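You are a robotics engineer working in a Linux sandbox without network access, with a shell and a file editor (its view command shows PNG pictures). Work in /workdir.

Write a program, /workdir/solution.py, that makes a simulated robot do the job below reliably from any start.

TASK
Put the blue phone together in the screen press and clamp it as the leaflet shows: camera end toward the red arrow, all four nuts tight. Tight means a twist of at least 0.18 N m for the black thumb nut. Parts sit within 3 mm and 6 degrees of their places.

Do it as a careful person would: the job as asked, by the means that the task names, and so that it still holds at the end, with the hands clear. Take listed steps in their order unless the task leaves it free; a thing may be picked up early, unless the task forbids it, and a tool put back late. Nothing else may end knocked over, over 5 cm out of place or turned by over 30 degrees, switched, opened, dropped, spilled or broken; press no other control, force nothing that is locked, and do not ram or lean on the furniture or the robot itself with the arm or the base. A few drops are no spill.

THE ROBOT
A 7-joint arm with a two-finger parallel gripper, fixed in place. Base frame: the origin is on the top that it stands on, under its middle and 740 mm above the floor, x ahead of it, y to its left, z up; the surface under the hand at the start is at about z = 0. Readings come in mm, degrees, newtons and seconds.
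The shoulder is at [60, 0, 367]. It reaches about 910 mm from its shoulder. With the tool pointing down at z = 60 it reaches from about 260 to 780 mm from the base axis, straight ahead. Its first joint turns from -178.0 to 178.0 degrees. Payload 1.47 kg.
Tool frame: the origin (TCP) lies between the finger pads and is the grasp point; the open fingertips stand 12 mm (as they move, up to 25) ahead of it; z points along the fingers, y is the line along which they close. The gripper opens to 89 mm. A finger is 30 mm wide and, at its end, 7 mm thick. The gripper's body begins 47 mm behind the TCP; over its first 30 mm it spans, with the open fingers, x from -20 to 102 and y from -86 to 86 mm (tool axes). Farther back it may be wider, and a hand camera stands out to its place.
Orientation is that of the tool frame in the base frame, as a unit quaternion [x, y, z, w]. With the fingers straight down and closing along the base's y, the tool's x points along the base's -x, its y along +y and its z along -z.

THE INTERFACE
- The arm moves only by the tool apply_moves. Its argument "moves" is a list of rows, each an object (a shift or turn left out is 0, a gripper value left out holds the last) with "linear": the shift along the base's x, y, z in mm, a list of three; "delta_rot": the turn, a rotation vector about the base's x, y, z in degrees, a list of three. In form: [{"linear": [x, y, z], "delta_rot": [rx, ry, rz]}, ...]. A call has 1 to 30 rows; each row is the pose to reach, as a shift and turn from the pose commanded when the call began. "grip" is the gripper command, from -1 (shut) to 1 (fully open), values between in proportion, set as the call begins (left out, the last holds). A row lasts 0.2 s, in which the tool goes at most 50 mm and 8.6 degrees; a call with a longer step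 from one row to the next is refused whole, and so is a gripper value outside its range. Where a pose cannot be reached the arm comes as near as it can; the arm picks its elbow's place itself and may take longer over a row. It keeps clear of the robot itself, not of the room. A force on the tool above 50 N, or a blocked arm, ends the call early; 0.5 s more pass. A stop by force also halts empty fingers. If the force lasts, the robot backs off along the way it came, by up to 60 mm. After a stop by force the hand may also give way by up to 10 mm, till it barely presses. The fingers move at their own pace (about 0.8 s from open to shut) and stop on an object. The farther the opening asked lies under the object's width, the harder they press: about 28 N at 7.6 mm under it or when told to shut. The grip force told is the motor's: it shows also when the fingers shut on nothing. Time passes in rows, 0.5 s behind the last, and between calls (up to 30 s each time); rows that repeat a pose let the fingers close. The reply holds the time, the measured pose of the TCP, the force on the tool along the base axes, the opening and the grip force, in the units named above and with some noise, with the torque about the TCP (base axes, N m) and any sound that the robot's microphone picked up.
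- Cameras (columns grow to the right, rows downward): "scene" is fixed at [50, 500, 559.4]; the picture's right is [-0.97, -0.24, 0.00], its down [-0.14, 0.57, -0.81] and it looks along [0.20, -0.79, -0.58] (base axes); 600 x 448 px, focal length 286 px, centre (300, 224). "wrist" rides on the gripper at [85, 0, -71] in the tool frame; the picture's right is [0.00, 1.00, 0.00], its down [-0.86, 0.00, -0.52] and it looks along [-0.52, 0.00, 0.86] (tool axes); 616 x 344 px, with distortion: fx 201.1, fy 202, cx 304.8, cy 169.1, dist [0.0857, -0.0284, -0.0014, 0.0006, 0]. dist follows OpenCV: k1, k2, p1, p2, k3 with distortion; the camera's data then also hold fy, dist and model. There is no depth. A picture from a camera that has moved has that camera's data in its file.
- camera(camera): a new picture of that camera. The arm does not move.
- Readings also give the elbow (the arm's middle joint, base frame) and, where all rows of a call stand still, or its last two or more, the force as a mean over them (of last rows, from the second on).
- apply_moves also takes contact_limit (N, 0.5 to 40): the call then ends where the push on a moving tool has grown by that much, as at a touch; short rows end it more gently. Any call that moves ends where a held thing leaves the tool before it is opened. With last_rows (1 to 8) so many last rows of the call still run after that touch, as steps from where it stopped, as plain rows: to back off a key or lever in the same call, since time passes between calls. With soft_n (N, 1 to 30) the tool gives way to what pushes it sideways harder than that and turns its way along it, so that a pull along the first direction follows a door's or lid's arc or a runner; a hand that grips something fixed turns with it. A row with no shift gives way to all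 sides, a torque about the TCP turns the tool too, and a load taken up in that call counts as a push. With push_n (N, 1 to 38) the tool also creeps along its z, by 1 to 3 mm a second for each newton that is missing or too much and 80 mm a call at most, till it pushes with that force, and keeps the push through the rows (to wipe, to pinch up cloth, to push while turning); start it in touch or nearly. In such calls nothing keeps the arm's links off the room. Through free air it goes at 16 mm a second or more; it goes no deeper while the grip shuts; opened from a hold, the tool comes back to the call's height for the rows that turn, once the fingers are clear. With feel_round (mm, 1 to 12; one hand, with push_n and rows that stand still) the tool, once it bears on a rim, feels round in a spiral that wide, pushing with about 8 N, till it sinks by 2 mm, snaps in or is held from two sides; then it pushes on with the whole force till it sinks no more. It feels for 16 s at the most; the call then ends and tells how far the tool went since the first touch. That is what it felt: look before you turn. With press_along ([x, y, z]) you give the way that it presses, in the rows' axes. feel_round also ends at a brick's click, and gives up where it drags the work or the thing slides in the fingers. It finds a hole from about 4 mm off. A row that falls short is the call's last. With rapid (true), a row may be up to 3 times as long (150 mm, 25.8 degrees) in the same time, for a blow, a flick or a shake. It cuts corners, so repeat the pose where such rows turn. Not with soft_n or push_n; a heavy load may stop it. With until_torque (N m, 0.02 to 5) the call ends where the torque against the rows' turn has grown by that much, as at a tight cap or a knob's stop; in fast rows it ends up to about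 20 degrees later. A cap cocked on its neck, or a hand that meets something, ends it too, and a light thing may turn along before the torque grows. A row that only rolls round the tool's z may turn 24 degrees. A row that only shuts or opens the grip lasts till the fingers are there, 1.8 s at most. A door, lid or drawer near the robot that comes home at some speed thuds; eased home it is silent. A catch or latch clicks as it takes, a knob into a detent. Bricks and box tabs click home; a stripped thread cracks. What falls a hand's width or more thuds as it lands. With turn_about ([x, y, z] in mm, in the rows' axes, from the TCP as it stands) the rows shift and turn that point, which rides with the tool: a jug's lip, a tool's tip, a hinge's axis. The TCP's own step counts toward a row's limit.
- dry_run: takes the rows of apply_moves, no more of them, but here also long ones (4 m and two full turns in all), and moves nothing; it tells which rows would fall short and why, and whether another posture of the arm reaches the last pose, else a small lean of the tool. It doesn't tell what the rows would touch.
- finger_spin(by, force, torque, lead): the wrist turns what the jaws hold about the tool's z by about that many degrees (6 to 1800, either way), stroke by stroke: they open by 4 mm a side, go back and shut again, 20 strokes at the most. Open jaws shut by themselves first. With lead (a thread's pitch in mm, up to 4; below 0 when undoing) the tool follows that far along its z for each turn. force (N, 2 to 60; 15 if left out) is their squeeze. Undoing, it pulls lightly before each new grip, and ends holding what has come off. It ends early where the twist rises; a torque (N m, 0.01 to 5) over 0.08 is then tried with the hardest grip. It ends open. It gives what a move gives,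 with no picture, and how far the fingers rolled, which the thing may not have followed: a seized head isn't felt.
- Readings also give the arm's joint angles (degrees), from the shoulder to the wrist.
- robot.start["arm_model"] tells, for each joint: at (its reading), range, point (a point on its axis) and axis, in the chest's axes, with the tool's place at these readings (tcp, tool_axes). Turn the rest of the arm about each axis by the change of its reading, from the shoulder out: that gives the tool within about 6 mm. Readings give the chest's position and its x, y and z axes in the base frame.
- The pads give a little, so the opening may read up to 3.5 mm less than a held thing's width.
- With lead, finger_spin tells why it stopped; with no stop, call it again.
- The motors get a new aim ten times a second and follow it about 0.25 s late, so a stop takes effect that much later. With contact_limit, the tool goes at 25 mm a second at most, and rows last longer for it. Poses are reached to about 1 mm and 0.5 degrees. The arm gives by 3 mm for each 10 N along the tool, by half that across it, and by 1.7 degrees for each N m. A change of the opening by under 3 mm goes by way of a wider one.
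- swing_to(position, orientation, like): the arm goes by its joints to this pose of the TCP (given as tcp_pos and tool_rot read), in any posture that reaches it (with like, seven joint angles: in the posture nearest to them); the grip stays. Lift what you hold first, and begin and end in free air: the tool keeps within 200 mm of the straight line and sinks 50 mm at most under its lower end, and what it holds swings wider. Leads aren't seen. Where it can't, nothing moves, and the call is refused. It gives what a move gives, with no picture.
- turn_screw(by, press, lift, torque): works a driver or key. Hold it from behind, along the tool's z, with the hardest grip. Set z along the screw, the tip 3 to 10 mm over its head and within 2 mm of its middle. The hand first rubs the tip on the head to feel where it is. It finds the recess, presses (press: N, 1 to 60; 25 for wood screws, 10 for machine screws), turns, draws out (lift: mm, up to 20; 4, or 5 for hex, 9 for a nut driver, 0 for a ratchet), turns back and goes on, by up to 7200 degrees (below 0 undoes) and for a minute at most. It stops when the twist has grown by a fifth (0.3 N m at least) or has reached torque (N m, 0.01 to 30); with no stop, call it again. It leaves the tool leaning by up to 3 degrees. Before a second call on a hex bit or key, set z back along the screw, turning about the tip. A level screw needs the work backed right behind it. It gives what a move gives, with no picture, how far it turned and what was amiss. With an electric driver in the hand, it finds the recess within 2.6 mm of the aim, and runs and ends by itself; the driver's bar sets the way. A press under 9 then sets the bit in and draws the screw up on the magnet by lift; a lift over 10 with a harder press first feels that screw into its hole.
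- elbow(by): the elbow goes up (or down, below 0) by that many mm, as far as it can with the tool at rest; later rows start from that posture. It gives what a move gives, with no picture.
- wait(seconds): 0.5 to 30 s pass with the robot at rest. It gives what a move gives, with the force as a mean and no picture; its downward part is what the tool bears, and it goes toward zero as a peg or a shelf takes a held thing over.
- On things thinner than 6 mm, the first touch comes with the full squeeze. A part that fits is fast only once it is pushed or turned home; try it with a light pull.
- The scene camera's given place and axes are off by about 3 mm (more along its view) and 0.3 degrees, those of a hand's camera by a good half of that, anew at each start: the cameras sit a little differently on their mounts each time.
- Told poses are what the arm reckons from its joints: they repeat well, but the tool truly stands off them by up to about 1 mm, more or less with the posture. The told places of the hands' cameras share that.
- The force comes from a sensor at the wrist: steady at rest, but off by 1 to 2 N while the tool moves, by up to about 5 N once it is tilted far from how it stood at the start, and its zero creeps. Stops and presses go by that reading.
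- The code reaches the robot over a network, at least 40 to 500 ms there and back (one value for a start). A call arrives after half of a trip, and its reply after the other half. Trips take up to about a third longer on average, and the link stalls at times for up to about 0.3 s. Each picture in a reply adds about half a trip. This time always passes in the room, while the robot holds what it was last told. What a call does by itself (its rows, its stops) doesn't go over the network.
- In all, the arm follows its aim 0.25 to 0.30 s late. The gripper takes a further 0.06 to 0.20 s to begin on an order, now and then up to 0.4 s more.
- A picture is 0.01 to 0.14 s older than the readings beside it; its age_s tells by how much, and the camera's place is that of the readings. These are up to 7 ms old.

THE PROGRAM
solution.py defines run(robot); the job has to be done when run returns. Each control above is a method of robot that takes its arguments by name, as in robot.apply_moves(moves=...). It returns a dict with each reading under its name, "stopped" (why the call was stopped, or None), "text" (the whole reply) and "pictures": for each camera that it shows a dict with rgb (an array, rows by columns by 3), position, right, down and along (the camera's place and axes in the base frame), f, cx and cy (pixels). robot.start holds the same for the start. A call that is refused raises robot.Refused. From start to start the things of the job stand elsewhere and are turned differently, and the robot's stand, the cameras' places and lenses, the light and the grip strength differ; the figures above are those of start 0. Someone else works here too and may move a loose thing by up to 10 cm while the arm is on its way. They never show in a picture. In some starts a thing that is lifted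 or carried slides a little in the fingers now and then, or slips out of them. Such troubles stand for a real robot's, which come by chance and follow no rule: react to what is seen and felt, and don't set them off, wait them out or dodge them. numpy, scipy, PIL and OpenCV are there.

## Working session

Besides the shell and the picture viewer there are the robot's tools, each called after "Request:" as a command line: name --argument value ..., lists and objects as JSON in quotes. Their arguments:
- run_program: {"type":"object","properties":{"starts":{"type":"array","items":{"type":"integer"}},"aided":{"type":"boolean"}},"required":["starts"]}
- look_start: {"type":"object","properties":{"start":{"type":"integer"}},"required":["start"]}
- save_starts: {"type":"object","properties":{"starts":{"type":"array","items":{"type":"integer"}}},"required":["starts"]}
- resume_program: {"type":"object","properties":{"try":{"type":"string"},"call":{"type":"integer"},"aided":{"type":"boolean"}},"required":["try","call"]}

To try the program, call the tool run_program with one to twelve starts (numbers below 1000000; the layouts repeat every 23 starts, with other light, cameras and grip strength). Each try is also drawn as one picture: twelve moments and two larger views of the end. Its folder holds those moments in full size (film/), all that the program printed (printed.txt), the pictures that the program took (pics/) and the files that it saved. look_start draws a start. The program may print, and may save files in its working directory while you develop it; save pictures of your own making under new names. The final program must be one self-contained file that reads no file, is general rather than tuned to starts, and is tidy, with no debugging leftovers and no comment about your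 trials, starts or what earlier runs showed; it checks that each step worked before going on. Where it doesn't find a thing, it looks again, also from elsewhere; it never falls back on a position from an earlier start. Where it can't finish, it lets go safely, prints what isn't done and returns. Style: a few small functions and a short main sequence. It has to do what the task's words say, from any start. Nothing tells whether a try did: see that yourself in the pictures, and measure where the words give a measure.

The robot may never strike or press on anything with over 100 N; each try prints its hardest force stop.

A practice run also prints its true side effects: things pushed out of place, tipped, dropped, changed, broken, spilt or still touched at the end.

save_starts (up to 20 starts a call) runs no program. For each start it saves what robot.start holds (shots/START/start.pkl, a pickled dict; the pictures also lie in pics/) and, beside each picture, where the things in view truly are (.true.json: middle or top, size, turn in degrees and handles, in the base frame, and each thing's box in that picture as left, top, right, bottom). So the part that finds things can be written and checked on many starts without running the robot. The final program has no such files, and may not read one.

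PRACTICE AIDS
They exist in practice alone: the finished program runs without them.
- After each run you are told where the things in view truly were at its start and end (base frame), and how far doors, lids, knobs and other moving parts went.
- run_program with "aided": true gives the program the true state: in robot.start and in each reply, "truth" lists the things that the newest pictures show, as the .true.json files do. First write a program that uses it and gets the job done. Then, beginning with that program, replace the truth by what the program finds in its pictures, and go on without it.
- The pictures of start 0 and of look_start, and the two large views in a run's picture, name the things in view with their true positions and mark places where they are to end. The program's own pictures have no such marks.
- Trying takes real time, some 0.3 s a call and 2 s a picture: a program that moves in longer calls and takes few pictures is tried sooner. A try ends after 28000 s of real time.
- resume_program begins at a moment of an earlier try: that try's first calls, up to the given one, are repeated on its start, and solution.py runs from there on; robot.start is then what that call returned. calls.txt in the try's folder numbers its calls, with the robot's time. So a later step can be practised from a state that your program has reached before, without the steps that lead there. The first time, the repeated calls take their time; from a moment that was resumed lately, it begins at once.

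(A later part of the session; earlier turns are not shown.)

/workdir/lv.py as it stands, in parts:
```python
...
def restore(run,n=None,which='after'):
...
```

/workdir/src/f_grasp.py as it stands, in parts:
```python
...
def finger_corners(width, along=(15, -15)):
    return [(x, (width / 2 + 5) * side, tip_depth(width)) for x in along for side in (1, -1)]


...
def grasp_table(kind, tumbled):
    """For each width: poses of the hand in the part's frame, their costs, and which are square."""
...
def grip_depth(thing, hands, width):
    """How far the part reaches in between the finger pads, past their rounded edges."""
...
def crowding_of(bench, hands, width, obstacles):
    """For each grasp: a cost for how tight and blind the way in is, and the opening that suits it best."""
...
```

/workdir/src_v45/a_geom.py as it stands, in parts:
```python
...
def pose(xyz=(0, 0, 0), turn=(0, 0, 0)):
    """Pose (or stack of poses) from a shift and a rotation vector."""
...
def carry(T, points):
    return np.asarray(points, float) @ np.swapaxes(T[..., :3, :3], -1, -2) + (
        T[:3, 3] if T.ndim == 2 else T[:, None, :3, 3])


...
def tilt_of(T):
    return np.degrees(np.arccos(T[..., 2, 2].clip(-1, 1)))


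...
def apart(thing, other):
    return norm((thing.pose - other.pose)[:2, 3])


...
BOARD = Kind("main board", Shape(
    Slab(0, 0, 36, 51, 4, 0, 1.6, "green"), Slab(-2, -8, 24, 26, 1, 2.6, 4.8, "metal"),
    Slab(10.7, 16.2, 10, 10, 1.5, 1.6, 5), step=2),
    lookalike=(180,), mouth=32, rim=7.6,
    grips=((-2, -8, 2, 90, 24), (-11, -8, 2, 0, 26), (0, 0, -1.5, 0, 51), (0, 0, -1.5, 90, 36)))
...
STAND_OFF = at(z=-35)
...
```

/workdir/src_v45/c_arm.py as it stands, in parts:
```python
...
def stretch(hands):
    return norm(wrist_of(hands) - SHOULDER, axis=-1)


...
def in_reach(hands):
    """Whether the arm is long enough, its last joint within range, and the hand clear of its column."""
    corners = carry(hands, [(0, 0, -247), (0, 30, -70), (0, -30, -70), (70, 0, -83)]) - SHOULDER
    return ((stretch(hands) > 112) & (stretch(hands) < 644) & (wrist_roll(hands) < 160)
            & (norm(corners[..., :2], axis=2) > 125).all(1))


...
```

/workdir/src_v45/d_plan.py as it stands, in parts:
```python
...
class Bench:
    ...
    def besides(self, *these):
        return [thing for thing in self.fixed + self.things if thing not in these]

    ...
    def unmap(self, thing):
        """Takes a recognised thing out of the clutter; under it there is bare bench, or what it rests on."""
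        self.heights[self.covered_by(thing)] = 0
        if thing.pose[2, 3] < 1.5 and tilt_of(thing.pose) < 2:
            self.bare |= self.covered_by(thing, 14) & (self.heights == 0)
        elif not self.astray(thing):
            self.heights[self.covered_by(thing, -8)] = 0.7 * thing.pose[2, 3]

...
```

```bash
cd /workdir && cat src/f_grasp.py
```

```text
# ---------------------------------------------------------------- choosing a grasp

@dataclass
class Seat:
    """Where a part belongs, in the frame of the press or of the phone body."""
    kind: Kind
    place: np.ndarray
    holder: Kind = PRESS

    def base(self, bench):
        return next(thing for thing in bench.besides() if thing.kind is self.holder and thing.placed)

    def poses(self, base):
        return base.pose @ self.place @ pose(turn=np.arange(0, 360, self.kind.period or 15)[:, None] * UP)

    def level(self, bench):
        return self.poses(self.base(bench))[0, 2, 3]

    def hands(self, base, hold, width):
        """Poses of the hand from which a part held like this is let go."""
        tips = carry(inv(hold), finger_corners(width))[:, 2].min()
        return at(z=max(0, self.kind.rim - tips)) @ self.poses(base) @ inv(hold)


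SEATS = [
    *(Seat(BLOCK, at(59 * a, 27.4 * b, 12, np.angle(a + b * 1j, deg=True) - 45)) for a, b in CORNERS),
    Seat(PAD, at(z=12)), Seat(BODY, at(z=20)),
    Seat(BATTERY, at(-13.8, 0, 1.5), BODY), Seat(BOARD, at(39.4, 0, 1.5), BODY),
    Seat(SCREEN, at(z=28)), Seat(PAD, at(z=30.4)), Seat(PLATE, at(z=38.4)),
    *(Seat(kind, at(86 * a, 40 * b, z)) for kind, z in ((BUFFER, 46.4), (NUT, 55.4)) for a, b in CORNERS)]


@dataclass
class Grasp:
    hand: np.ndarray
    width: float
    opening: float
    direct: bool        # whether the part can go to its seat without being put down on the way
    cost: float


def finger_corners(width, along=(15, -15)):
    return [(x, (width / 2 + 5) * side, tip_depth(width)) for x in along for side in (1, -1)]


@cache
def excess_pitch(kind, pitch):
    """How far from flat a part held at this pitch is let go, as the hand has to stay off the bench."""
    period = 180 if kind.reversible else 360
    pitch = (pitch - 10 + period / 2) % period - period / 2
    return pitch - np.clip(pitch, -46, 46)


def slants(kind, tumbled):
    """Rows of roll, pitch and sideways shift of the fingers on a part, with a cost."""
    if tumbled:
        return [(roll, pitch, shift, abs(roll) / 3 + abs(excess_pitch(kind, pitch)) / 12 + abs(shift) / 8)
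                for roll, pitch, shift in product((0, 12, -12), range(-176, 180, 8), (0, 8, -8))]
    level = [(0, shift, (shift / 10) ** 2) for shift in (0, 4, -4, 8, -8, 11.5, -11.5)]
    steep = [(s * pitch, -s * shift, pitch / 10) for s, pitch, shift in product((1, -1), range(4, 57, 4), (0, 7, 12))]
    return [(roll, pitch, shift, cost + abs(roll) / 3) for roll in (0, 7, -7, 14, -14, 21, -21)
            for pitch, shift, cost in level + steep if not (roll and pitch % 12)]


@cache
def grasp_table(kind, tumbled):
    """For each width: poses of the hand in the part's frame, their costs, and which are square."""
    roll, pitch, shift, cost = np.array(slants(kind, tumbled)).T
    slanted = DOWN @ pose(turn=np.outer(roll, (1, 0, 0))) @ pose(turn=np.outer(pitch, (0, 1, 0)))
    square, table = (pitch == 0) | ((abs(pitch) == LEAN) & (kind.period == 0)), {}
    square &= (roll == 0) & ((shift == 0) | (kind is not NUT))
    for (x, y, bite, direction, width), flip in product(kind.grips + kind.spare_grips * tumbled, (0, 180)):
        height = (kind.shape.slabs[0].foot + kind.shape.height) / 2 if tumbled else bite
        deeper = np.where(tumbled, 3, width / 2 * np.sin(np.radians(abs(roll))))
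        local = at(x, y, height, direction + flip) @ slanted @ pose(np.c_[-shift, 0 * shift, deeper - tip_depth(width)])
        if not tumbled:     # fingers that stand over the part stay at the height of their bite
            tips = carry(local, finger_corners(width, np.linspace(-15, 15, 11)))
            local[:, 2, 3] += ((bite - tips[..., 2]) * (kind.shape.outline_distance(tips) < 1)).max(1).clip(0)
        balls = np.r_[hand_balls(width + 6), hand_balls(width + 12)]
        fits = (kind.shape.distance(carry(local, balls[:, :3])) - balls[:, 3]).min(1) > -0.3
        table.setdefault(width, []).append((local[fits], cost[fits] + (x * x + y * y) / 625, square[fits]))
    return {width: [np.concatenate(column) for column in zip(*rows)] for width, rows in table.items()}


@cache
def edge_table(kind):
    """Like grasp_table, for pinching the upper edge of a long, flat part that leans on something."""
    thickness = kind.shape.height
    rows = np.array(list(product((0, 20, -20), (0, 12, -12), (0, 180), (0, 180))))
    local = [at(z=thickness / 2, yaw=side) @ pose((shift, 17, 0), (90 + roll, 0, 0))
             @ at(z=-tip_depth(thickness), yaw=flip) for shift, roll, side, flip in rows]
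    return {thickness: [np.array(local), abs(rows[:, :2]).sum(1) / 12, np.ones(len(rows), bool)]}


def grip_depth(thing, hands, width):
    """How far the part reaches in between the finger pads, past their rounded edges."""
    x, up = np.array(list(product((0, 5, -5, 9, -9, 12, -12, 13.5, -13.5), np.geomspace(1.5, 18, 23)))).T
    depths = []
    for side in (1, -1):
        points = np.c_[x, np.full(len(x), side * (width / 2 - 2)), tip_depth(width) - up]
        inside = thing.distance(carry(hands, points)) < 0
        depths.append((inside * np.minimum(up - 1.2, 15 - abs(x))).max(1))
    return np.min(depths, 0).clip(0, 5.5)


def by_shield(thing, width):
    """Whether the fingers stand on the main board, either side of its shield."""
    return thing.kind is BOARD and width < 30


def strain(hands):
    """A cost for poses near the limits of the arm."""
    return 4 * ramp(wrist_roll(hands), 135, 160) + ramp(stretch(hands), 632, 644) + 2 * ramp(stretch(hands), 160, 112)


def seat_hands(bench, seat, hold, width):
    """Those poses for letting go at the seat that are in reach and leave the fingers room, best first."""
    hands = seat.hands(seat.base(bench), hold, width)
    gaps = room(hands, hand_balls(width + 4), [thing for thing in bench.besides() if thing.placed] + bench.screens)
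    least = 1.5 if seat.kind is BLOCK else -0.4     # a post stands right beside each block
    good = in_reach(hands) & (wrist_roll(hands) < 150) & (gaps > least)
    return hands[good][np.argsort(wrist_roll(hands[good]) - 20 * gaps[good].clip(0, 3))]


def plan_grasp(bench, thing, seat, obstacles, near=None):
    """The best way to take a part, or None; seat is where it is to go next, if anywhere."""
    best, seat = None, None if thing.tumbled else seat
    table = grasp_table(thing.kind, thing.tumbled and thing.kind.shape.small)
    if thing.tumbled and thing.kind in (PAD, BODY, SCREEN) and abs(thing.pose[2, 1]) > 0.45:
        table = table | edge_table(thing.kind)
    for width, (local, cost, square) in table.items():
        hands = thing.pose @ local
        wanted = grip_depth(thing, hands[square], width).max()
        floor = 14 if bench.on_press(thing) else 1 if wanted > 3 else 0
        hands[:, 2, 3] += (floor - carry(hands, finger_corners(width))[..., 2].min(1)).clip(0)
        cost = cost + strain(hands) + thing.tumbled * (180 - tilt_of(hands)) / 40
        cost += 100 * ~(in_reach(hands) & in_reach(hands @ STAND_OFF))
        cost += 3 * by_shield(thing, width) * (thing.pose[2, 3] > 3)    # a raised board may tip
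        for failed in bench.failed_grasps:
            same_line = (abs(hands[:, :3, 1] @ failed[:3, 1]) > 0.95) & (norm((hands - failed)[:, :3, 3], axis=1) < 25)
            cost += 3 * ramp(unlike(hands, failed), 30, 5) + 1.5 * same_line
        if near:
            cost += ramp(unlike(hands, near.hand), 3, 12)
        for batch in np.array_split(np.argsort(cost), len(cost) // 60 + 1):
            if cost[batch[0]] > (best.cost if best else 50):
                break
            depth = grip_depth(thing, hands[batch], width) / wanted
            crowding, openings = crowding_of(bench, hands[batch], width, obstacles)
            totals = cost[batch] + crowding + 8 * ramp(depth, 0.95, 0.35) + 100 * (depth < 0.35)
            for k, total, opening in sorted(zip(batch, totals, openings), key=lambda row: row[1]):
                if total < (best.cost if best else 50):
                    direct = bool(seat and square[k] and len(seat_hands(bench, seat, inv(local[k]), width)))
                    grasp = Grasp(hands[k], width, opening, direct, total + 5 * (not direct))
                    best = grasp if not best or grasp.cost < best.cost else best
    return best


def crowding_of(bench, hands, width, obstacles):
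    """For each grasp: a cost for how tight and blind the way in is, and the opening that suits it best."""
    openings, costs = width + np.array([12, 7, 4]), []
    for opening, cost in zip(openings, (0, 0.8, 2.5)):
        balls = hand_balls(opening)
        gap = np.min([room(hands @ at(z=-back), balls, obstacles) for back in (0, 15, 35)], 0)
        overlap = bench.overlap(hands, balls) + bench.overlap(hands, balls + [0, 0, 0, 4]) / 20
        costs.append(cost + 4 * ramp(gap, 3.5, 0) + 100 * (gap < 0) + 4 * np.sqrt(overlap))
    line_of_sight = np.linspace((10, 0, 8, 4), (50, 0, -52, 4), 6)
    return np.min(costs, 0) + 3 * ramp(bench.overlap(hands, line_of_sight), 0, 1), openings[np.argmin(costs, 0)]


def in_the_way(bench, thing):
    """A loose part that has to be moved before this one can be taken, or None."""
    neighbours = [other for other in bench.loose() if other is not thing and other.sureness > 0.6]
    for other in neighbours:
        rim = thing.local(carry(other.pose, other.kind.shape.rim))
        over = rim[thing.kind.shape.outline_distance(rim) < -2.5]
        if len(over) and over[:, 2].mean() > thing.kind.shape.slabs[0].top / 2 + 1:
            return other
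    if neighbours and not plan_grasp(bench, thing, None, bench.besides(thing)):
        grasp = plan_grasp(bench, thing, None, bench.besides(thing, *neighbours))
        if grasp:
            return min(neighbours, key=lambda other: room(grasp.hand[None], hand_balls(grasp.opening), [other])[0])
    return None


def leaflet_shift(bench, thing, leaflet):
    """How far the leaflet has to slide along its own width to leave room for taking a part."""
    way, others = -np.sign(leaflet.local(thing.pose[:3, 3])[0]), bench.besides(leaflet, *bench.loose())
    most = max(0, 115 + way * leaflet.local(bench.homes[leaflet])[0])
    for shift, spare in ((0, 4), (40, 20), (60, 25), (80, 25), (most, 5)):
        moved = Thing(PROP, leaflet.pose @ at(way * (shift - spare)))
        if shift <= most and plan_grasp(bench, thing, None, others + [moved]):
            return way * shift
    return 0


def laying_hand(kind, hold):
    """The pose of the hand that sets a part held like this down at the origin, as flat as it can."""
    hand = DOWN @ inv(hold) if kind.reversible and hold[2, 2] > 0.18 * hold[0, 2] else inv(hold)
    if abs(hand[2, 1]) > 0.9:   # pinched by its edge
        hand = pose(turn=(138 - tilt_of(hand)) * np.cross(UP, hand[:3, 2])) @ hand
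    pitch = np.degrees(np.arctan2(hand[2, 0], -hand[2, 2]))
    hand = pose(turn=-excess_pitch(kind, pitch) * hand[:3, 1]) @ hand
    return at(z=-carry(hand @ hold, kind.shape.rim)[:, 2].min()) @ hand


def free_places(arm, bench):
    """Poses of the hand that lay what it holds on a free patch of the bench, best first."""
    size = arm.load.kind.shape.size
    covered = np.any([bench.covered_by(thing) for thing in bench.besides(arm.load, *bench.screens)], 0)
    space = cv2.distanceTransform((bench.bare & ~covered).astype("u1"), cv2.DIST_L2, 5) * bench.CELL - size
    cells = RANDOM.permutation(np.argwhere(space > min(10, space.max() - 8)))[:1500]
    cells = tuple(np.resize(cells, (1500, 2)).T)
    flat = pose(bench.grid[cells], RANDOM.uniform(-180, 180, (1500, 1)) * UP)
    hands, again = flat @ laying_hand(arm.load.kind, arm.hold), flat @ at(z=25) @ DOWN
    cost = (unlike(hands, arm.hand) / 150 + 3 * ramp(space[cells], 40, 10) + 3 * ramp(wrist_roll(hands), 100, 150)
            + 5 * ramp(abs(stretch(again) - 410), 130, 230) + 5 * ramp(abs(stretch(hands) - 410), 130, 230))
    if arm.load.kind.period == 360:
        cost += 3 * ramp(abs(wrist_roll(again) - 90), 30, 70)
    good = in_reach(hands) & (room(hands, hand_balls(89), bench.besides(arm.load)) > 8)
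    return hands[good][np.argsort(cost[good])][:40:8]
```

```bash
cd /workdir && cat src/d_plan.py
```

```text
# ---------------------------------------------------------------- finding a way

class Bench:
    """What is known of the bench: fixed things, parts, and a map of whatever else covers it."""
    CELL, HALF = 4, 600

    def __init__(self, press, leaflets):
        self.press, self.things, self.failed_grasps = press, [], []
        wall = Thing(WALL, at(*carry(leaflets[0].pose, (0, 150, 0))[:2], yaw=yaw_of(press.pose)))
        self.screens = [Thing(STAND, at()), wall] + leaflets
        self.homes = {leaflet: leaflet.pose[:3, 3] for leaflet in leaflets}
        self.fixed = [press] + self.screens
        self.grid = square_grid(self.HALF, self.CELL) + press.pose[:3, 3]
        self.bare, self.heights = np.zeros(self.grid.shape[:2], bool), np.zeros(self.grid.shape[:2], "f4")

    def besides(self, *these):
        return [thing for thing in self.fixed + self.things if thing not in these]

    def loose(self, kind=None):
        return [thing for thing in self.things if not thing.placed and kind in (None, thing.kind)]

    def on_press(self, thing):
        return PRESS.shape.outline_distance(self.press.local(thing.pose[:3, 3])) < 0

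    def astray(self, thing):
        return thing.tumbled or thing.pose[2, 3] > 14 or self.on_press(thing)

    def rivals(self, thing):
        return [other for other in self.things if same_patch(thing, other) or same_patch(other, thing)]

    def admit(self, thing):
        """Notes a sighting, unless a surer one explains the same patch."""
        rivals = self.rivals(thing)
        if thing.sureness > SURE and all(thing.sureness > r.sureness and not self.astray(r) for r in rivals):
            self.things = [other for other in self.things if other not in rivals] + [thing]

    @contextmanager
    def trying(self, grasp):
        """Remembers a grasp that leads to a setback, so that another is chosen next."""
        try:
            yield
        except Setback:
            self.failed_grasps.append(grasp.hand)
            raise

    def map_clutter(self, views):
        """Notes where the bench is bare, and elsewhere up to what height no view saw past what is there."""
        bare = cv2.erode((mosaic(views, "bare", self.grid, self.fixed) > 0.5).astype("u1"), np.ones((3, 3)))
        patches = cv2.connectedComponents(bare | self.covered_by(self.press, 20))[1]
        self.bare, solid = patches == patches[len(patches) // 2, len(patches) // 2], True
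        for z in (2, 7, 12, 18, 25, 33, 42, 52, 64):
            points = self.grid + z * UP
            shown = np.array([view.shows(points, self.fixed) for view in views])
            bare = np.array([sample(view.maps["bare"], view.project(points)) for view in views])
            solid &= (bare * shown).sum(0) <= np.minimum(1.3, shown.sum(0) / 2)
            self.heights[solid] = z + 3
        for thing in [self.press] + [thing for thing in self.things if thing.sureness > 0.62]:
            self.unmap(thing)

    def unmap(self, thing):
        """Takes a recognised thing out of the clutter; under it there is bare bench, or what it rests on."""
        self.heights[self.covered_by(thing)] = 0
        if thing.pose[2, 3] < 1.5 and tilt_of(thing.pose) < 2:
            self.bare |= self.covered_by(thing, 14) & (self.heights == 0)
        elif not self.astray(thing):
            self.heights[self.covered_by(thing, -8)] = 0.7 * thing.pose[2, 3]

    def covered_by(self, thing, margin=5):
        return thing.kind.shape.outline_distance(thing.local(self.grid)) < margin

    def read(self, chart, points):
        return sample(chart, (points - self.grid[0, 0])[..., :2] / self.CELL)

    def overlap(self, hands, balls):
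        """For each pose of the hand, about how many of the balls dip into the clutter."""
        ring = np.array([(0.85 * np.cos(a), 0.85 * np.sin(a), -0.7) for a in np.arange(8) * np.pi / 4])
        points = carry(hands, balls[:, :3])[:, :, None] + balls[:, 3, None, None] * ring
        points = points.reshape(len(hands), -1, 3)
        return ramp(self.read(self.heights, points) - points[..., 2].clip(0), 0, 10).sum(1) / len(ring)

    def clears(self, hands, balls, floor):
        """For each pose of the hand, whether it keeps above that floor and well above the clutter."""
        centres = carry(hands, balls[:, :3])
        least = np.maximum(floor, self.read(cv2.dilate(self.heights, np.ones((9, 9))), centres) + 15)
        return (centres[..., 2] - balls[:, 3] > least).all(1)


def hand_balls(opening):
    """The hand as balls (x, y, z, radius) in the tool frame; the large ones include a margin."""
    y, tip = opening / 2, tip_depth(opening)
    side = [(x, y + 3.5, tip - up, 3.5) for up in (3, 10) for x in (-12, -6, 0, 6, 12)]
    side += [(x, y + out, tip - 1, 1.3) for out in (1, 6) for x in (-14, 14)]
    side += [(x, y + 6, tip - up, 6) for up in (21, 31) for x in (-10, 0, 10)]
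    side += [(-6, y + 10, tip - 45, 12), (6, y + 10, tip - 45, 12), (0, y + 18, tip - 60, 18),
             (0, y + 25, tip - 80, 22), (0, 15, -70, 26), (0, 38, -70, 26), (0, 22, -100, 42),
             (0, 22, -135, 42), (0, 45, -163, 22)]
    middle = [(-32, 0, -100, 28), (93, 0, -83, 25), (62, 0, -104, 22),
              (0, 0, -175, 46), (0, 0, -215, 46), (0, 0, -255, 55)]
    return np.array([np.multiply(ball, (1, s, 1, 1)) for ball in side for s in (1, -1)] + middle)


def body_balls(arm):
    """The hand as it is now, with what it holds."""
    if not arm.load:
        return hand_balls(arm.opening)
    rim = arm.load.kind.shape.rim
    rim = carry(arm.hold, rim[::len(rim) // 70 + 1])
    return np.r_[hand_balls(arm.opening), np.c_[rim, np.ones(len(rim))]]


def room(hands, balls, obstacles):
    """For each pose of the hand, the least gap between the obstacles and the balls or the forearm."""
    wrist = wrist_of(hands)[:, None]
    forearm = wrist + np.array([[0], [0.12], [0.25]]) * (SHOULDER + 120 * UP - wrist)
    centres = np.concatenate([carry(hands, balls[:, :3]), forearm], 1)
    radii = np.broadcast_to(np.r_[balls[:, 3], 70, 65, 65], centres.shape[:2])
    gaps = np.where(radii > 10, centres[..., 2] - radii, 30)
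    for thing in obstacles:
        near = np.square(centres - thing.pose[:3, 3]).sum(2) < (radii + thing.kind.shape.extent + 25) ** 2
        if near.any():
            gaps[near] = np.minimum(gaps[near], thing.distance(centres[near]) - radii[near])
    return gaps.min(1)


def routes(arm, bench, goal):
    """Clear ways to the goal, the lowest first: straight out, round the first joint, straight in."""
    balls, obstacles = body_balls(arm), bench.besides(arm.load)
    margin, floor = (7, 18) if arm.load else (12, 42)

    def in_open_air(hands):
        return (bench.clears(hands, balls, floor).all() and in_reach(hands).all()
                and room(hands, balls, obstacles).min() > margin)

    def exits(hand):
        least, found = min(room(hand[None], balls, obstacles)[0], 3) - 1, {}
        inward = (SHOULDER - hand[:3, 3]) / norm(SHOULDER - hand[:3, 3])
        outward = carry(at(yaw=to_polar(hand)[1]), (0.6, 0, 0.8))
        ways = (UP, -hand[:3, 2], inward if stretch(hand) > 220 else outward)
        for length, way in product((0, 15, 30, 50, 80, 120, 180, 260, 340), ways):
            leg = line(hand, nudge(hand, [*(length * way), 0, 0, 0]), 10)
            if in_open_air(leg[-1:]) and room(leg, balls, obstacles).min() > least:
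                found[tuple((length * way / 5).round())] = length * (2 - way[2]), leg[-1]
        return found.values()

    if room(goal[None], balls, obstacles)[0] < -1:
        return
    for (_, out), (_, into) in sorted(product(exits(arm.aim), exits(goal)), key=lambda p: p[0][0] + p[1][0]):
        if in_open_air(arc(out, into, 10)):
            step = 30 if arm.load else 38
            yield [*line(arm.aim, out, 0.7 * step), out, *arc(out, into, step), into], line(into, goal, 20)


def travel(arm, bench, goals, lower=0, then=np.eye(4)):
    """Goes through free air to the first goal that it can get to and go on from; returns it, or None."""
    for goal in goals:
        for route, way_in in islice(routes(arm, bench, goal), 0, 11, 5):
            if arm.can_follow([*route[::-max(3, len(route) // 20)][::-1], goal, at(z=-lower) @ goal @ then]):
                if arm.follow(route) and (unlike(arm.aim, goal) < 1 or arm.follow(way_in, contact_limit=6)):
                    arm.lift_elbow()
                    return goal
                if arm.stopped:
                    arm.move(at(z=15) @ arm.aim, contact_limit=10)
                    raise Blocked("something is in the way of the arm")
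                break
    return None


def untwist(arm, bench):
    """Work close to the column can turn the forearm over; high above the bench it is brought back."""
    azimuth = np.clip(to_polar(arm.hand)[1], -60, 60)
    high = from_polar([380, azimuth, 350, np.clip(to_polar(arm.hand)[3] + arm.joints[6] / 2, -120, 120), 0, 0])
    if travel(arm, bench, [high]) is not None and abs(arm.joints[4]) > 80:
        with suppress(arm.robot.Refused):
            turn = Rotation.from_matrix(high[:3, :3]).as_quat()
            arm.note(arm.robot.swing_to(position=high[:3, 3].tolist(), orientation=turn.tolist(),
                                        like=[float(azimuth), -15, 0, 130, 0, 60, 0]))
            arm.lift_elbow()


def travel_anyhow(arm, bench, goals, **onward):
    """Like travel, but where the posture of the arm hinders it, sets out anew from high above the bench."""
    for attempt in range(3 * bool(len(goals))):
        with suppress(Blocked):
            if attempt:
                untwist(arm, bench)
            goal = travel(arm, bench, goals, **onward)
            if goal is not None:
                return goal
    return None


def viewpoints(arm, bench, target, distance, roll):
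    """Poses of the hand from which the camera sees the target from above, the best first."""
    azimuth = to_polar(at(*target) @ DOWN)[1]
    wish, leeway = np.array([0, -14, roll, 0, -0.3]), np.array([12, 10, 50, 0.2, 0.12])
    drawn = wish + leeway * RANDOM.normal(size=(1000, 5)) * np.linspace(0.1, 2.5, 1000)[:, None]
    drawn = drawn[(abs(drawn[:, 3:] - wish[3:]) < (0.7, 0.28)).all(1)]
    turns = Rotation.from_euler("xyz", drawn[:, :3] + [0, 0, azimuth], degrees=True)
    hands = pose(turn=turns.as_rotvec(degrees=True)) @ DOWN
    cameras = hands @ arm.mount
    rays = np.einsum("nij,nj->ni", cameras[:, :3, :3], np.c_[drawn[:, 3:], np.ones(len(drawn))])
    rays /= norm(rays, axis=1, keepdims=True)
    farther = RANDOM.choice([0, 0, 25, 50], len(rays))
    eyes = target - (distance + farther[:, None]) * rays
    hands[:, :3, 3] = eyes - cameras[:, :3, 3]
    cost = np.square((drawn - wish) / leeway).sum(1) + np.square(rays[:, :2] / 0.2).sum(1) + farther / 12
    cost += 12 * ramp(norm((wrist_of(hands) - SHOULDER)[:, :2], axis=1), 190, 120)
    balls = np.r_[hand_balls(89), hand_balls(arm.opening)]
    free = (in_reach(hands) & (wrist_roll(hands) < 140) & bench.clears(hands, balls, 43)
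            & (room(hands, np.r_[balls, hand_balls(30)], bench.besides()) > 14))
    order = [k for k in np.argsort(cost) if free[k]]
    return list(islice((hands[k] for k in order if in_sight(target[None], eyes[k], bench.screens)[0]), 0, 60, 12))


def look_at(arm, bench, target, distance, roll=0):
    if abs(arm.joints[4]) > 80:
        untwist(arm, bench)
    places = (hand for farther in (0, 30, 90) for hand in viewpoints(arm, bench, target, distance + farther, roll))
    if travel(arm, bench, places) is None:
        raise Setback("no place to look from")
    if arm.opening < 85:
        arm.set_fingers(89)
    return arm.look()


def look_round(arm, bench, target, distance):
    """Views of a place from three sides, as far as the arm gets there."""
    views = []
    for yaw in RANDOM.uniform(0, 120) + np.array([0, 120, 240, 60, 180, 300]):
        with suppress(Setback):
            if len(views) < 3:
                views.append(look_at(arm, bench, carry(at(*target, yaw), (0.45 * distance, 0, 0)), distance))
    return views
```

```bash
cd /workdir && cat gr.py; cat mkres.py; cat x_t.py; ls runs/045_start314 | head; grep -n -m5 "no way" runs/045_start314/log.txt | cut -c1-200; grep -n "BOARD =" -A6 src/a_geom.py
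```

```text
from lv import *
run,n,kn=sys.argv[1],int(sys.argv[2]),sys.argv[3]
a,bench,m=restore(run,n);thing=min((t for t in bench.things if t.kind is KINDS[kn] and not t.placed),key=lambda t:norm((t.pose-m['hand'])[:2,3]));obstacles=bench.besides(thing)
if os.environ.get('REMAP'):
    vs,k=survey_views(run);now=bench.things;bench.heights[:]=0;bench.things=[t for t in ths([x for x in state(run)['views'] if x['n']<=k][-1]['after']) if t.kind in PARTS];bench.map_clutter(vs);bench.things=now
thing.pose=at(z=-carry(thing.pose,thing.kind.shape.rim)[:,2].min(initial=0))@thing.pose
thing.tumbled=bool(os.environ.get('TUM'))
bench.unmap(thing)
print('pose',thing.pose[:3,3].round(1),'tilt',tilt_of(thing.pose).round(1),'in press',bench.press.local(thing.pose[:3,3]).round(1))
for k in range(int(os.environ.get('N',3))):
    g=plan_grasp(bench,thing,None,obstacles)
    if not g: print('none');break
    print('   tot %.1f w %d op %d elev %.0f st %.0f depth %.1f crowd %.1f gap %.1f'%(g.cost-5,g.width,g.opening,tilt_of(g.hand)-90,stretch(g.hand),grip_depth(thing,g.hand[None],g.width)[0],crowding_of(bench,g.hand[None],g.width,obstacles)[0][0],room(g.hand[None],hand_balls(g.opening),obstacles)[0]),g.hand[:3,3].round(),thing.local(g.hand[:3,3]).round(),(inv(thing.pose)@g.hand)[:2,2].round(2),'yaw %.0f'%yaw_of(g.hand))
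    bench.failed_grasps.append(g.hand)
c=((thing.pose[:3,3]-bench.grid[0,0])[:2]/4).astype(int)
ims=[]
for ch in (1.0-bench.bare,bench.heights/67):
    im=cv2.cvtColor(cv2.resize((255-255*ch[c[1]-30:c[1]+30,c[0]-30:c[0]+30]).astype('u1'),None,fx=6,fy=6,interpolation=0),8)
    for t in bench.things:
        for p in carry(t.pose,t.kind.shape.rim): cv2.circle(im,tuple((((p-bench.grid[0,0])[:2]/4-c+30.5)*6).astype(int).tolist()),1,(0,160,0))
    ims.append(im[::-1])
ims.append(cv2.resize(show(run,m,1.4),(645,360)))
cv2.imwrite('tmp/a.png',np.hstack(ims))
"""mkres.py RUN N [before|after]: writes x_state.py giving resumed(robot)->arm,bench ; default run continues the job"""
from lv import *
import base64,zlib
run,n=sys.argv[1],int(sys.argv[2]);S=state(run)
m=max((m for m in S['views'] if m['n']<=n),key=lambda m:m['n']);which=sys.argv[3] if len(sys.argv)>3 else 'after'
print('view',m['n'],m['load'])
D=dict(T=[(a,p.tolist(),float(s),bool(pl)) for a,p,s,pl in m[which]],mount=m['mount'].tolist(),hold=None if m['hold'] is None else m['hold'].tolist(),load=m['load'],cl=restore(run,n)[1].bare.astype(int).tolist(),h=restore(run,n)[1].heights.astype(int).tolist())
open('x_state.py','w').write(f'''

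def resumed(robot):
    import base64,zlib,pickle
    D=pickle.loads(zlib.decompress(base64.b64decode({base64.b64encode(zlib.compress(pickle.dumps(D)))!r})))
    K={{k.name:k for k in (*PARTS,PRESS,PROP,WALL,STAND)}};T=[Thing(K[n],np.array(p),s,pl) for n,p,s,pl in D['T']]
    b=Bench(T[0],[t for t in T if t.kind is PROP]);b.things=[t for t in T if t.kind in PARTS]
    b.bare=np.array(D['cl'])>0;b.heights=np.array(D['h'],'f4')
    st=dict(robot.start,pictures=dict(wrist=dict(right=[1,0,0],down=[0,1,0],along=[0,0,1],position=[0,0,0])));robot.start=st
    a=Arm(robot);a.mount=np.array(D['mount']);_S['n']={n}
    if D['load']: a.hold=np.array(D['hold']);a.load=min((t for t in b.things if t.kind.name==D['load']),key=lambda t:norm((t.pose-a.hand)[:3,3]))
    return a,b

def go_on(arm,bench,upto=99):
    for seat in SEATS[sum(t.placed for t in bench.things):upto]: fill(arm,bench,seat)

def run(robot):
    go_on(*resumed(robot),{os.environ.get('UPTO',99)})
''')

def run(robot):
    arm,bench=resumed(robot)
    bench.things=[t for t in bench.things if t.kind is not BATTERY]
    seat=SEATS[6]
    search_near(arm,bench,BATTERY,np.array([190.3,-391.1,54.]),[at(z=lift) @ seat.poses(seat.base(bench))[0] for lift in (0, 4)])
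    go_on(arm,bench,8)
calls.txt
film
film.png
log.txt
pics
printed.txt
solution.py
state.pkl
611:[357] ! close_in Setback('no way to take the main board')
641:[360] ! close_in Setback('no way to take the main board')
671:[363] ! close_in Setback('no way to take the main board')
701:[366] ! close_in Setback('no way to take the main board')
731:[369] ! close_in Setback('no way to take the main board')
298:BOARD = Kind("main board", Shape(
299-    Slab(0, 0, 36, 51, 4, 0, 1.6, "green"), Slab(-2, -8, 24, 26, 1, 2.6, 4.8, "metal"),
300-    Slab(10.7, 16.2, 10, 10, 1.5, 1.6, 5), step=2),
301-    lookalike=(180,), mouth=32, rim=7.6,
302-    grips=((-2, -8, 2, 90, 24), (-11, -8, 2, 0, 26), (0, 0, -1.5, 0, 51), (0, 0, -1.5, 90, 36)))
303-SCREEN = Kind("touch screen", Shape(
304-    Slab(0, 0, 120, 57, 7, 0, 2.4, "pale"), Slab(0, 0, 93.5, 51, 0, 2.4, 2.4, "dark"),
```

```bash
cd /workdir && cat src/z_hooks.py; python3 mv.py 45s314:360 45s314:358
```

```text
# ================= DEV HOOKS
import pickle, time, traceback
np.set_printoptions(precision=1,suppress=True,linewidth=200)
_S={'views':[], 'arm':None,'bench':None,'n':0}
_T0=time.time();_LOG=open('log.txt','w')
def L(*a):
    print(f"[{_S['n']}]",*a,file=_LOG,flush=True)
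def tw(T):
    return f"({T[0,3]:.1f},{T[1,3]:.1f},{T[2,3]:.1f} y{yaw_of(T):.1f} t{tilt_of(T):.1f})"
def _fmt(x):
    if isinstance(x,Thing): return f"{x.kind.name.split()[-1]}{tw(x.pose)}s{x.sureness:.2f}"
    if isinstance(x,Kind): return x.name
    if isinstance(x,np.ndarray): return tw(x) if x.shape==(4,4) else str(x) if x.size<7 else f'arr{x.shape}'
    if isinstance(x,(Arm,Bench,View)): return ''
    if isinstance(x,(list,tuple)): return '['+' '.join(_fmt(y) for y in x[:4])+']'
    if isinstance(x,float): return f'{x:.2f}'
    if hasattr(x,'__dataclass_fields__'): return '{'+' '.join(k+'='+_fmt(getattr(x,k)) for k in x.__dataclass_fields__)+'}'
    return str(x)
class _Rob:
    def __init__(s,r): s._r=r; s.start=r.start; s.Refused=r.Refused
    def __getattr__(s,n):
        def f(**k):
            if _S['n']-_S.get('fill',_S['n'])>900: raise RuntimeError('dev cap')
            r=getattr(s._r,n)(**k);_S['n']+=1;_S['reply']=r
            if n=='dry_run':
                if not r["text"].startswith("every row"): L('   dry',r['text'][:200])
            elif n!='camera':
                L('   ',n,len(k.get('moves',[])),{a:(round(b,2) if isinstance(b,float) else b) for a,b in k.items() if a!='moves'},r['time_s'],r['tcp_pos'],'F',r['wrist_force'],'op',r['opening'],r['finger_force'],'j57',*[int(r['joint angles'][k]) for k in (4,6)],'M',r['moment'][2],'el',r['elbow'][2],r['text'].split('time_s')[0][:150],*[t[:110].replace('\n','; ') for t in r['text'].split('chest axes')[1].split('\n',1)[1:]])
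            return r
        return f
def _snap():
    b=_S['bench']
    return [(t.kind.name,t.pose.copy(),t.sureness,t.placed) for t in b.fixed+b.things] if b else []
_look=Arm.look
def _look2(s):
    if _S['views']: _S['views'][-1]['after']=_snap()
    v=_look(s);v.n=_S['n']
    _S['views'].append(dict(n=_S['n'],hand=v.hand,mount=v.mount,op=s.opening,before=_snap(),hold=s.hold if s.load else None,load=s.load and s.load.kind.name,truth=_S['reply'].get('truth')));L('   look',tw(v.pose));return v
Arm.look=_look2
_binit=Bench.__init__
def _binit2(s,*a): _binit(s,*a);_S['bench']=s;L('bench',_fmt(a[0]),[(tw(inv(a[0].pose)@l.pose@at(y=-150))) for l in a[1]])
Bench.__init__=_binit2
def _wrap(name,loud=False):
    g=globals()
    if name not in g: return
    f=g[name]
    def w(*a,**k):
        if name in('fill','check_nut'): _S['fill']=_S['n']
        L('>',name,*[_fmt(x) for x in a],k or '');t=time.process_time()
        try: r=f(*a,**k)
        except Exception as e:
            L('!',name,repr(e))
            if loud: print(f"[{_S['n']}]",e)
            raise
        L('<',name,_fmt(r),*[_fmt(x) for x in a if isinstance(x,Thing)],f'cpu {time.process_time()-t:.1f}');return r
    g[name]=w
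for _n in 'push_level slide_leaflet leaflet_shift gauge_press survey plan_grasp misfit untwist press_home spin_tight release inspect close_in pick put_aside insert aim_at_seat search_near search find_attitude tighten in_the_way fill check_nut'.split(): _wrap(_n)
_si=Setback.__init__
def _si2(s,m):
    _si(s,m)
    if isinstance(m,str) and 'no place to look' not in m: print(f"[{_S['n']}]",m)
Setback.__init__=_si2
_ch=check_hold
def check_hold(arm):
    h=arm.hold;v=_ch(arm);L('   hold',tw(h),'change',between(h,arm.hold))
    for t in _S['reply'].get('truth') or []:
        c=t.get('centre',t.get('middle'))
        if c and arm.load.kind.name in t['name'] and norm(c-arm.load.pose[:3,3])<30: L('   true',c,t['yaw'],t['tilt'],t['foot_top_z'],'mine',tw(arm.load.pose))
    return v
_run=run
def run(robot):
    try: _run(_Rob(robot))
    except Exception: print(traceback.format_exc()[-500:])
    b=_S['bench']
    if _S['views']: _S['views'][-1]['after']=_snap()
    if b:
        for t in b.things: L('end',_fmt(t),tw(inv(b.press.pose)@t.pose),t.placed)
    pickle.dump(dict(views=_S['views'],bare=b and b.bare,heights=b and b.heights.astype('u1'),grid0=b and b.grid[0,0]),open('state.pkl','wb'))
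    print('calls',_S['n'],'pics',len(_S['views']),'cpu %.0f'%time.process_time(),'wall %.0f'%(time.time()-_T0))
```

View /workdir/tmp/a.png

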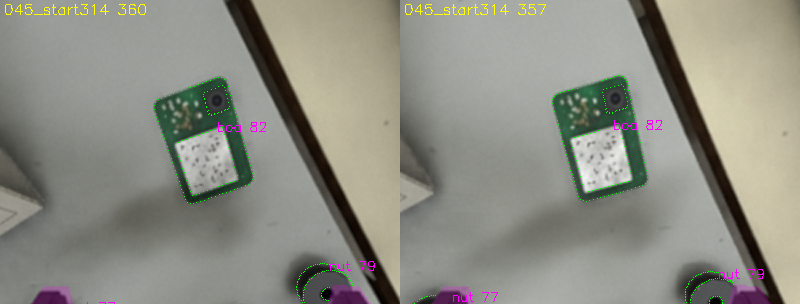

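```bash
cd /workdir && ./lg.sh 045_start314 340 360 170 | grep -v "plan_grasp\|leaflet" | head -50; sed -n 1,327p src/a_geom.py | sed -n 255,327p
```

```text
[340] mv 8 {} 668.9 [579.4,273.3,160.2] F [-0.4,-0.1,-0.4] op 88.8 0.1 j57 14 -5 M -0.01 
[341] look (640.0,299.7,249.6 y-66.9 t162.3)
[343] mv 9 {} 672.6 [750.7,358.9,159.6] F [-0.2,0.1,0.2] op 88.8 0.0 j57 11 -6 M -0.01 
[344] look (804.8,394.3,250.0 y-60.1 t163.2)
[346] mv 8 {} 676.8 [703.6,452.2,94.3] F [-0.2,-0.2,-1.0] op 88.8 0.1 j57 10 15 M -0.01 
[347] look (740.1,471.5,197.5 y-69.8 t176.0)
[349] mv 9 {} 680.3 [632.8,421.1,77.2] F [-0.2,-0.1,-0.4] op 88.8 0.1 j57 11 -14 M -0.01 
[350] look (678.5,466.6,167.7 y-46.8 t163.3)
[352] mv 7 {} 683.5 [750.5,372.6,96.5] F [-0.3,-0.2,-0.9] op 88.8 0.0 j57 9 -17 M 0.0 
[353] look (788.7,417.4,190.8 y-48.5 t166.3)
[353] < find_attitude board(748.6,471.3,0.6 y-13.7 t1.2)s0.79
[353] < search_near None
[355] mv 8 {} 691.9 [715.7,412.6,102.2] F [-0.1,-0.8,-1.1] op 88.8 0.0 j57 9 -37 M 0.01 
[356] mv 2 {'cl': 6} 694.0 [716.1,412.2,71.9] F [-0.1,-0.5,-1.2] op 88.8 0.1 j57 9 -37 M 0.01 
[357] look (744.3,465.4,165.3 y-28.4 t165.9)
[357] < inspect [ board(748.5,471.0,0.0 y-13.6 t0.0)s0.82] board(748.5,471.0,0.0 y-13.6 t0.0)s0.82
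[357] > push_level board(748.5,471.0,0.0 y-13.6 t0.0)s0.82 
[357] < push_level False board(748.5,471.0,0.0 y-13.6 t0.0)s0.82
[357] ! close_in Setback('no way to take the main board')
[359] mv 5 {} 701.0 [710.4,418.9,74.0] F [0.0,-0.5,-0.7] op 88.8 0.1 j57 8 -31 M 0.01 
[360] look (741.3,473.4,165.8 y-32.3 t164.4)
[360] < inspect [ board(748.5,471.0,0.0 y-13.7 t0.0)s0.82] board(748.5,471.0,0.0 y-13.7 t0.0)s0.82
[360] > push_level board(748.5,471.0,0.0 y-13.7 t0.0)s0.82 
[360] < push_level False board(748.5,471.0,0.0 y-13.7 t0.0)s0.82
[360] ! close_in Setback('no way to take the main board')

    def distance(self, points):
        return self.kind.shape.distance(self.local(points))


def sureness_of(thing):
    return thing.sureness


def apart(thing, other):
    return norm((thing.pose - other.pose)[:2, 3])


def across(width, bite, places=(0, 20, -20, 40, -40)):
    return tuple((x, 0, bite, 0, width) for x in places)


def all_round(width, bite):
    return tuple((0, 0, bite, yaw, width) for yaw in range(0, 180, 15))


PRESS = Kind("press", Shape(
    Slab(0, 0, 204, 112, 6, 0, 12),
    *(disc(a * x, b * y, *size) for a, b in CORNERS for x, y, *size in (
        (52, 35.4, 5, 12, 21), (67, 20.4, 5, 12, 21), (86, 40, 12, 12, 38.5), (86, 40, 6, 38.5, 61.7))),
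    step=3, lines=list(combinations([(80, -11, 12), (98, 0, 12), (80, 11, 12)], 2))))
BLOCK = Kind("corner block", Shape(
    Slab(0, 8, 28, 12, 0, 0, 22, "pale"), Slab(8, 0, 12, 28, 0, 0, 22, "pale"),
    disc(-7, 8, 6, 0, 0), disc(8, -7, 6, 0, 0), disc(-7, 8, 6, 22, 22, "hole"), disc(8, -7, 6, 22, 22, "hole"),
    lines=[((x, y, 0), (x, y, 22)) for x, y in ((14, 14), (-14, 14), (-14, 2), (2, -14), (14, -14))],
    step=1.2, tint="cream"),
    lookalike=(90, -90, 180), grips=((2, 0, 6, 0, 28), (0, 2, 6, 90, 28)), spare_grips=((0, 0, 6, 45, 39.6),),
    reversible=True, tilts=(45, 90), mouth=21)
PAD = Kind("press pad", Shape(Slab(0, 0, 120, 57, 4, 0, 8, "red")),
           period=180, grips=across(57, 1.5))
BODY = Kind("phone body", Shape(
    Slab(0, 0, 119.6, 56.7, 7, 0, 8, "blue"), Slab(0, 0, 116.5, 53.5, 5.2, 8, 8),
    Slab(-49.9, 0, 13.5, 47.7, 2, 7.8, 7.8, "black"), Slab(21.1, 0, 2, 53, 0, 7.8, 7.8, "black"),
    disc(50.6, 15.6, 9.8, 1.2, 1.2)),
    lookalike=(180,), grips=across(57, 1.5), clarity=0.72)
BATTERY = Kind("battery", Shape(
    Slab(0, 0, 61.8, 46, 1.5, 0, 4.6, "dark"), Slab(28.4, 13.8, 5, 10.6, 0, 4.6, 4.6, "gold"), step=2),
    lookalike=(180,), grips=across(46, 0.8, (0, 15, -15)) + ((0, 0, 0.8, 90, 62),), mouth=30, rim=7.6)
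BOARD = Kind("main board", Shape(
    Slab(0, 0, 36, 51, 4, 0, 1.6, "green"), Slab(-2, -8, 24, 26, 1, 2.6, 4.8, "metal"),
    Slab(10.7, 16.2, 10, 10, 1.5, 1.6, 5), step=2),
    lookalike=(180,), mouth=32, rim=7.6,
    grips=((-2, -8, 2, 90, 24), (-11, -8, 2, 0, 26), (0, 0, -1.5, 0, 51), (0, 0, -1.5, 90, 36)))
SCREEN = Kind("touch screen", Shape(
    Slab(0, 0, 120, 57, 7, 0, 2.4, "pale"), Slab(0, 0, 93.5, 51, 0, 2.4, 2.4, "dark"),
    Slab(51.5, 0, 15, 18, 2, 2.4, 2.4, "red"), tint="dark"),
    grips=across(57, -1.2))
PLATE = Kind("press plate", Shape(
    Slab(0, 0, 194, 104, 6, 0, 8, "glass"), Slab(0, 0, 64, 16, 4, 8, 32, "dark"), step=4, tint="dark"),
    period=180, grips=across(16, 13, (0,)), mouth=62)
BUFFER = Kind("buffer", Shape(disc(0, 0, 18, 0, 9, "yellow"), disc(0, 0, 7, 9, 9), step=1),
              period=0, grips=all_round(18, 1.5), reversible=True, tilts=(30, 60, 90), mouth=62)
NUT = Kind("thumb nut", Shape(
    disc(0, 0, 25.4, 4, 14, "black"), disc(0, 0, 13, 0, 4), disc(0, 0, 6.8, 14, 14), step=1, tint="dark"),
    period=0, grips=all_round(26, 3), tilts=(30, 60, 90, 120, 150, 180), mouth=62)
PARTS = (PLATE, SCREEN, PAD, BODY, BATTERY, BOARD, BLOCK, BUFFER, NUT)
LEAFLET = Kind("leaflet", Shape(Slab(0, 0, 420, 300, 0, -1, 0), step=8))
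PROP = Kind("leaflet with its prop", Shape(Slab(0, 0, 420, 300, 0, -100, 0), step=20))
WALL = Kind("unseen space behind the leaflets", Shape(Slab(0, 90, 4000, 100, 0, 0, 1000), step=200))
STAND = Kind("robot's stand", Shape(
    Slab(0, 40, 282, 352, 0, 59, 101), disc(0, 0, 220, 0, 59), disc(-105, 165, 70, 101, 900), step=20))
TIGHT = 0.18    # N m
STILL, LYING = (0.3, 0.3, 0.3, 0.3, 0.3, 0.3), (3, 3, 0.6, 0.1, 0.1, 5)     # doubts about a pose
LEANING, TUMBLED = (3, 3, 5, 10, 10, 4), (1.5, 1.5, 1.5, 5, 5, 5)
STAND_OFF = at(z=-35)
LEAN = 16       # of the hand at a post that is too near the arm's column for an upright hand
SURE = 0.48     # sureness from which a sighting counts as a part
FAINT = 0.32    # sureness from which a known part counts as still there
```

```bash
cd /workdir && cat > t2.py <<'E'
from lv import *
run,n='045_start314',360
a,bench,m=restore(run,n);thing=[t for t in bench.things if t.kind is BOARD][0];obstacles=bench.besides(thing)
bench.unmap(thing)
print([ (t.kind.name,t.pose[:3,3].round()) for t in obstacles if apart(t,thing)<400])
for width,(local,cost,square) in grasp_table(BOARD,False).items():
    hands=thing.pose@local
    wanted=grip_depth(thing,hands[square],width).max()
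    floor=1 if wanted>3 else 0
    hands[:,2,3]+=(floor-carry(hands,finger_corners(width))[...,2].min(1)).clip(0)
    ok=in_reach(hands)&in_reach(hands@STAND_OFF)
    print(width,len(local),'wanted',wanted,'reach',ok.sum(),'min stretch',stretch(hands).min())
    if ok.any():
        h=hands[ok];d=grip_depth(thing,h,width)/wanted;c,o=crowding_of(bench,h,width,obstacles)
        for k in np.argsort(-d)[:8]: print('   ',d[k].round(2),c[k].round(1),stretch(h[k]).round(),(180-tilt_of(h[k])).round(),cost[ok][k].round(1),h[k][2,1].round(2))
E
python3 t2.py
```

```text
[('press', array([456., 240.,  -0.])), ('unseen space behind the leaflets', array([455., 633.,   0.])), ('leaflet with its prop', array([455., 559., 128.])), ('press plate', array([449., 351.,   0.])), ('touch screen', array([704., 215.,   7.])), ('thumb nut', array([640., 207.,   0.])), ('corner block', array([515., 268.,  12.])), ('corner block', array([515., 213.,  12.])), ('press pad', array([455., 241.,  12.])), ('phone body', array([456., 240.,  20.])), ('battery', array([442., 241.,  21.])), ('thumb nut', array([627., 433.,   0.])), ('thumb nut', array([762., 375.,   0.])), ('thumb nut', array([682., 309.,   0.]))]
24 376 wanted 1.438515951258365 reach 16 min stretch 627.7733241056856
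    0.0 0.3 641.0 48.0 7.2 0.12
    0.0 0.3 643.0 48.0 7.2 0.12
    0.0 0.0 639.0 38.0 8.4 0.24
    0.0 0.0 642.0 38.0 8.4 0.24
    0.0 0.0 633.0 50.0 9.6 0.24
    0.0 0.0 635.0 50.0 9.6 0.24
    0.0 0.0 634.0 41.0 10.7 0.36
    0.0 0.0 628.0 51.0 11.9 0.36
26 380 wanted 1.438515951258365 reach 22 min stretch 627.5039679825595
    0.0 0.0 640.0 38.0 8.6 -0.24
    0.0 0.0 642.0 38.0 8.6 -0.24
    0.0 0.0 644.0 38.0 8.6 -0.24
    0.0 1.2 634.0 50.0 9.8 -0.24
    0.0 0.0 636.0 50.0 9.8 -0.24
    0.0 0.0 637.0 50.0 9.8 -0.24
    0.0 0.0 639.0 31.0 9.7 -0.36
    0.0 0.0 642.0 31.0 9.7 -0.36
51 414 wanted 1.754019902871048 reach 0 min stretch 651.268213164563
36 458 wanted 1.754019902871048 reach 6 min stretch 636.3838015968395
    0.0 0.6 642.0 50.0 9.5 0.24
    0.0 0.4 643.0 50.0 9.5 0.24
    0.0 0.0 636.0 51.0 11.8 0.36
    0.0 105.6 642.0 50.0 9.5 -0.24
    0.0 105.5 643.0 50.0 9.5 -0.24
    0.0 105.4 636.0 51.0 11.8 -0.36
```

```bash
cd /workdir && cat ed.py tz.py mt.py; grep -n "def calibrate" -A28 src/b_vision.py; grep -n "def tip_depth" -A5 src/a_geom.py; grep -n "^def at" -A4 src/a_geom.py;  grep -n "^def pose" -A9 src/a_geom.py
```

```text
import re,glob
def _find(a):
    fs=[f for f in sorted(glob.glob('/workdir/src/[a-y]_*.py')) if a in open(f).read()]
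    assert len(fs)==1,(a,fs);return fs[0]
def sub(a,b):
    f=_find(a);s=open(f).read();assert s.count(a)==1,(a,s.count(a));open(f,'w').write(s.replace(a,b))
def put(name,text):
    """replace a top-level def/class"""
    key=name if name.startswith('class ') else 'def '+name+'('
    f=_find('\n'+key);s=open(f).read();a=s.index('\n'+key)+1
    m=re.search(r'\n\n\n(?=\S)',s[a:]);b=a+m.start() if m else len(s.rstrip('\n'))
    new=s[:a]+text.strip('\n')+s[b:] if text.strip() else s[:a].rstrip('\n')+s[b:]
    open(f,'w').write(new)
from lv import *
import re
for d in sorted(sum((glob.glob(f'runs/{a}_*') for a in sys.argv[1:]),[])):
    run=os.path.basename(d);V=state(run)['views'];s=open(d+'/log.txt').read()
    out=[]
    for m in re.finditer(r"> pick +(\w+)[^\n]*hand=\([^)]* t([\d.]+)\)(?:[^\n]*\n){1,3}[^\n]*'contact_limit': 2\} \S+ \[([^\]]*)\] F \[[^\]]*\] op ([\d.]+)([^\n]*)",s):
        p=np.array(eval(m[3]))
        if float(m[2])>178: out.append('%s r%d op%d %.1f%s |'%(m[1][:3],norm(p[:2]-[60,0]),float(m[4]),p[2]-tip_depth(float(m[4])),'' if 'as much' in m[5] else '*'))
    print(run[-3:],between(V[0]['mount'],V[-1]['mount'])[2].round(1),*out[:7])
from lv import *
for d in sorted(sum((glob.glob(f'runs/{a}_*') for a in sys.argv[1:]),[])):
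    run=os.path.basename(d);V=state(run)['views']
    print(run,between(V[0]['mount'],V[-1]['mount']).round(2),ths(V[-1]['after'])[0].pose[:3,3].round(1),yaw_of(ths(V[-1]['after'])[0].pose).round(1))
393:def calibrate(press, views):
394-    """Fits the press's pose and the camera's place on the hand together; returns the latter."""
395-    stiffness, moved = 1 / np.square([50, 50, 0.01, 0.02, 0.02, 20, 2, 2, 3, 0.2, 0.2, 0.2]), np.zeros(12)
396-    for window in (6, 5, 4, 3, 3, 2, 2, 1.5, 1.5, 1, 1):
397-        normal, pull = np.diag(stiffness), -stiffness * moved
398-        for view in views:
399-            points, error, weight, slope = edge_equations(press, view, (), window)
400-            levers = [np.radians(np.cross(points - origin, slope)) for origin in (press.pose[:3, 3], view.eye)]
401-            J = np.c_[slope, levers[0], -slope @ view.hand[:3, :3], -levers[1] @ view.hand[:3, :3]]
402-            normal, pull = normal + J.T * weight @ J, pull + J.T @ (weight * error)
403-        step = np.linalg.solve(normal, pull)
404-        moved += step
405-        press.pose = nudge(press.pose, step[:6])
406-        for view in views:
407-            view.mount = nudge(view.mount, step[6:])
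408-    return views[0].mount
28:def at(x=0.0, y=0.0, z=0.0, yaw=0.0):
29-    return pose((x, y, z), (0, 0, yaw))
30-
31-
32-def carry(T, points):
19:def pose(xyz=(0, 0, 0), turn=(0, 0, 0)):
20-    """Pose (or stack of poses) from a shift and a rotation vector."""
21-    T = np.zeros(np.broadcast(xyz, turn).shape[:-1] + (4, 4))
22-    T[..., :3, :3] = Rotation.from_rotvec(np.array(turn, float), degrees=True).as_matrix()
23-    T[..., :3, 3] = xyz
24-    T[..., 3, 3] = 1
25-    return T
26-
27-
28-def at(x=0.0, y=0.0, z=0.0, yaw=0.0):
```

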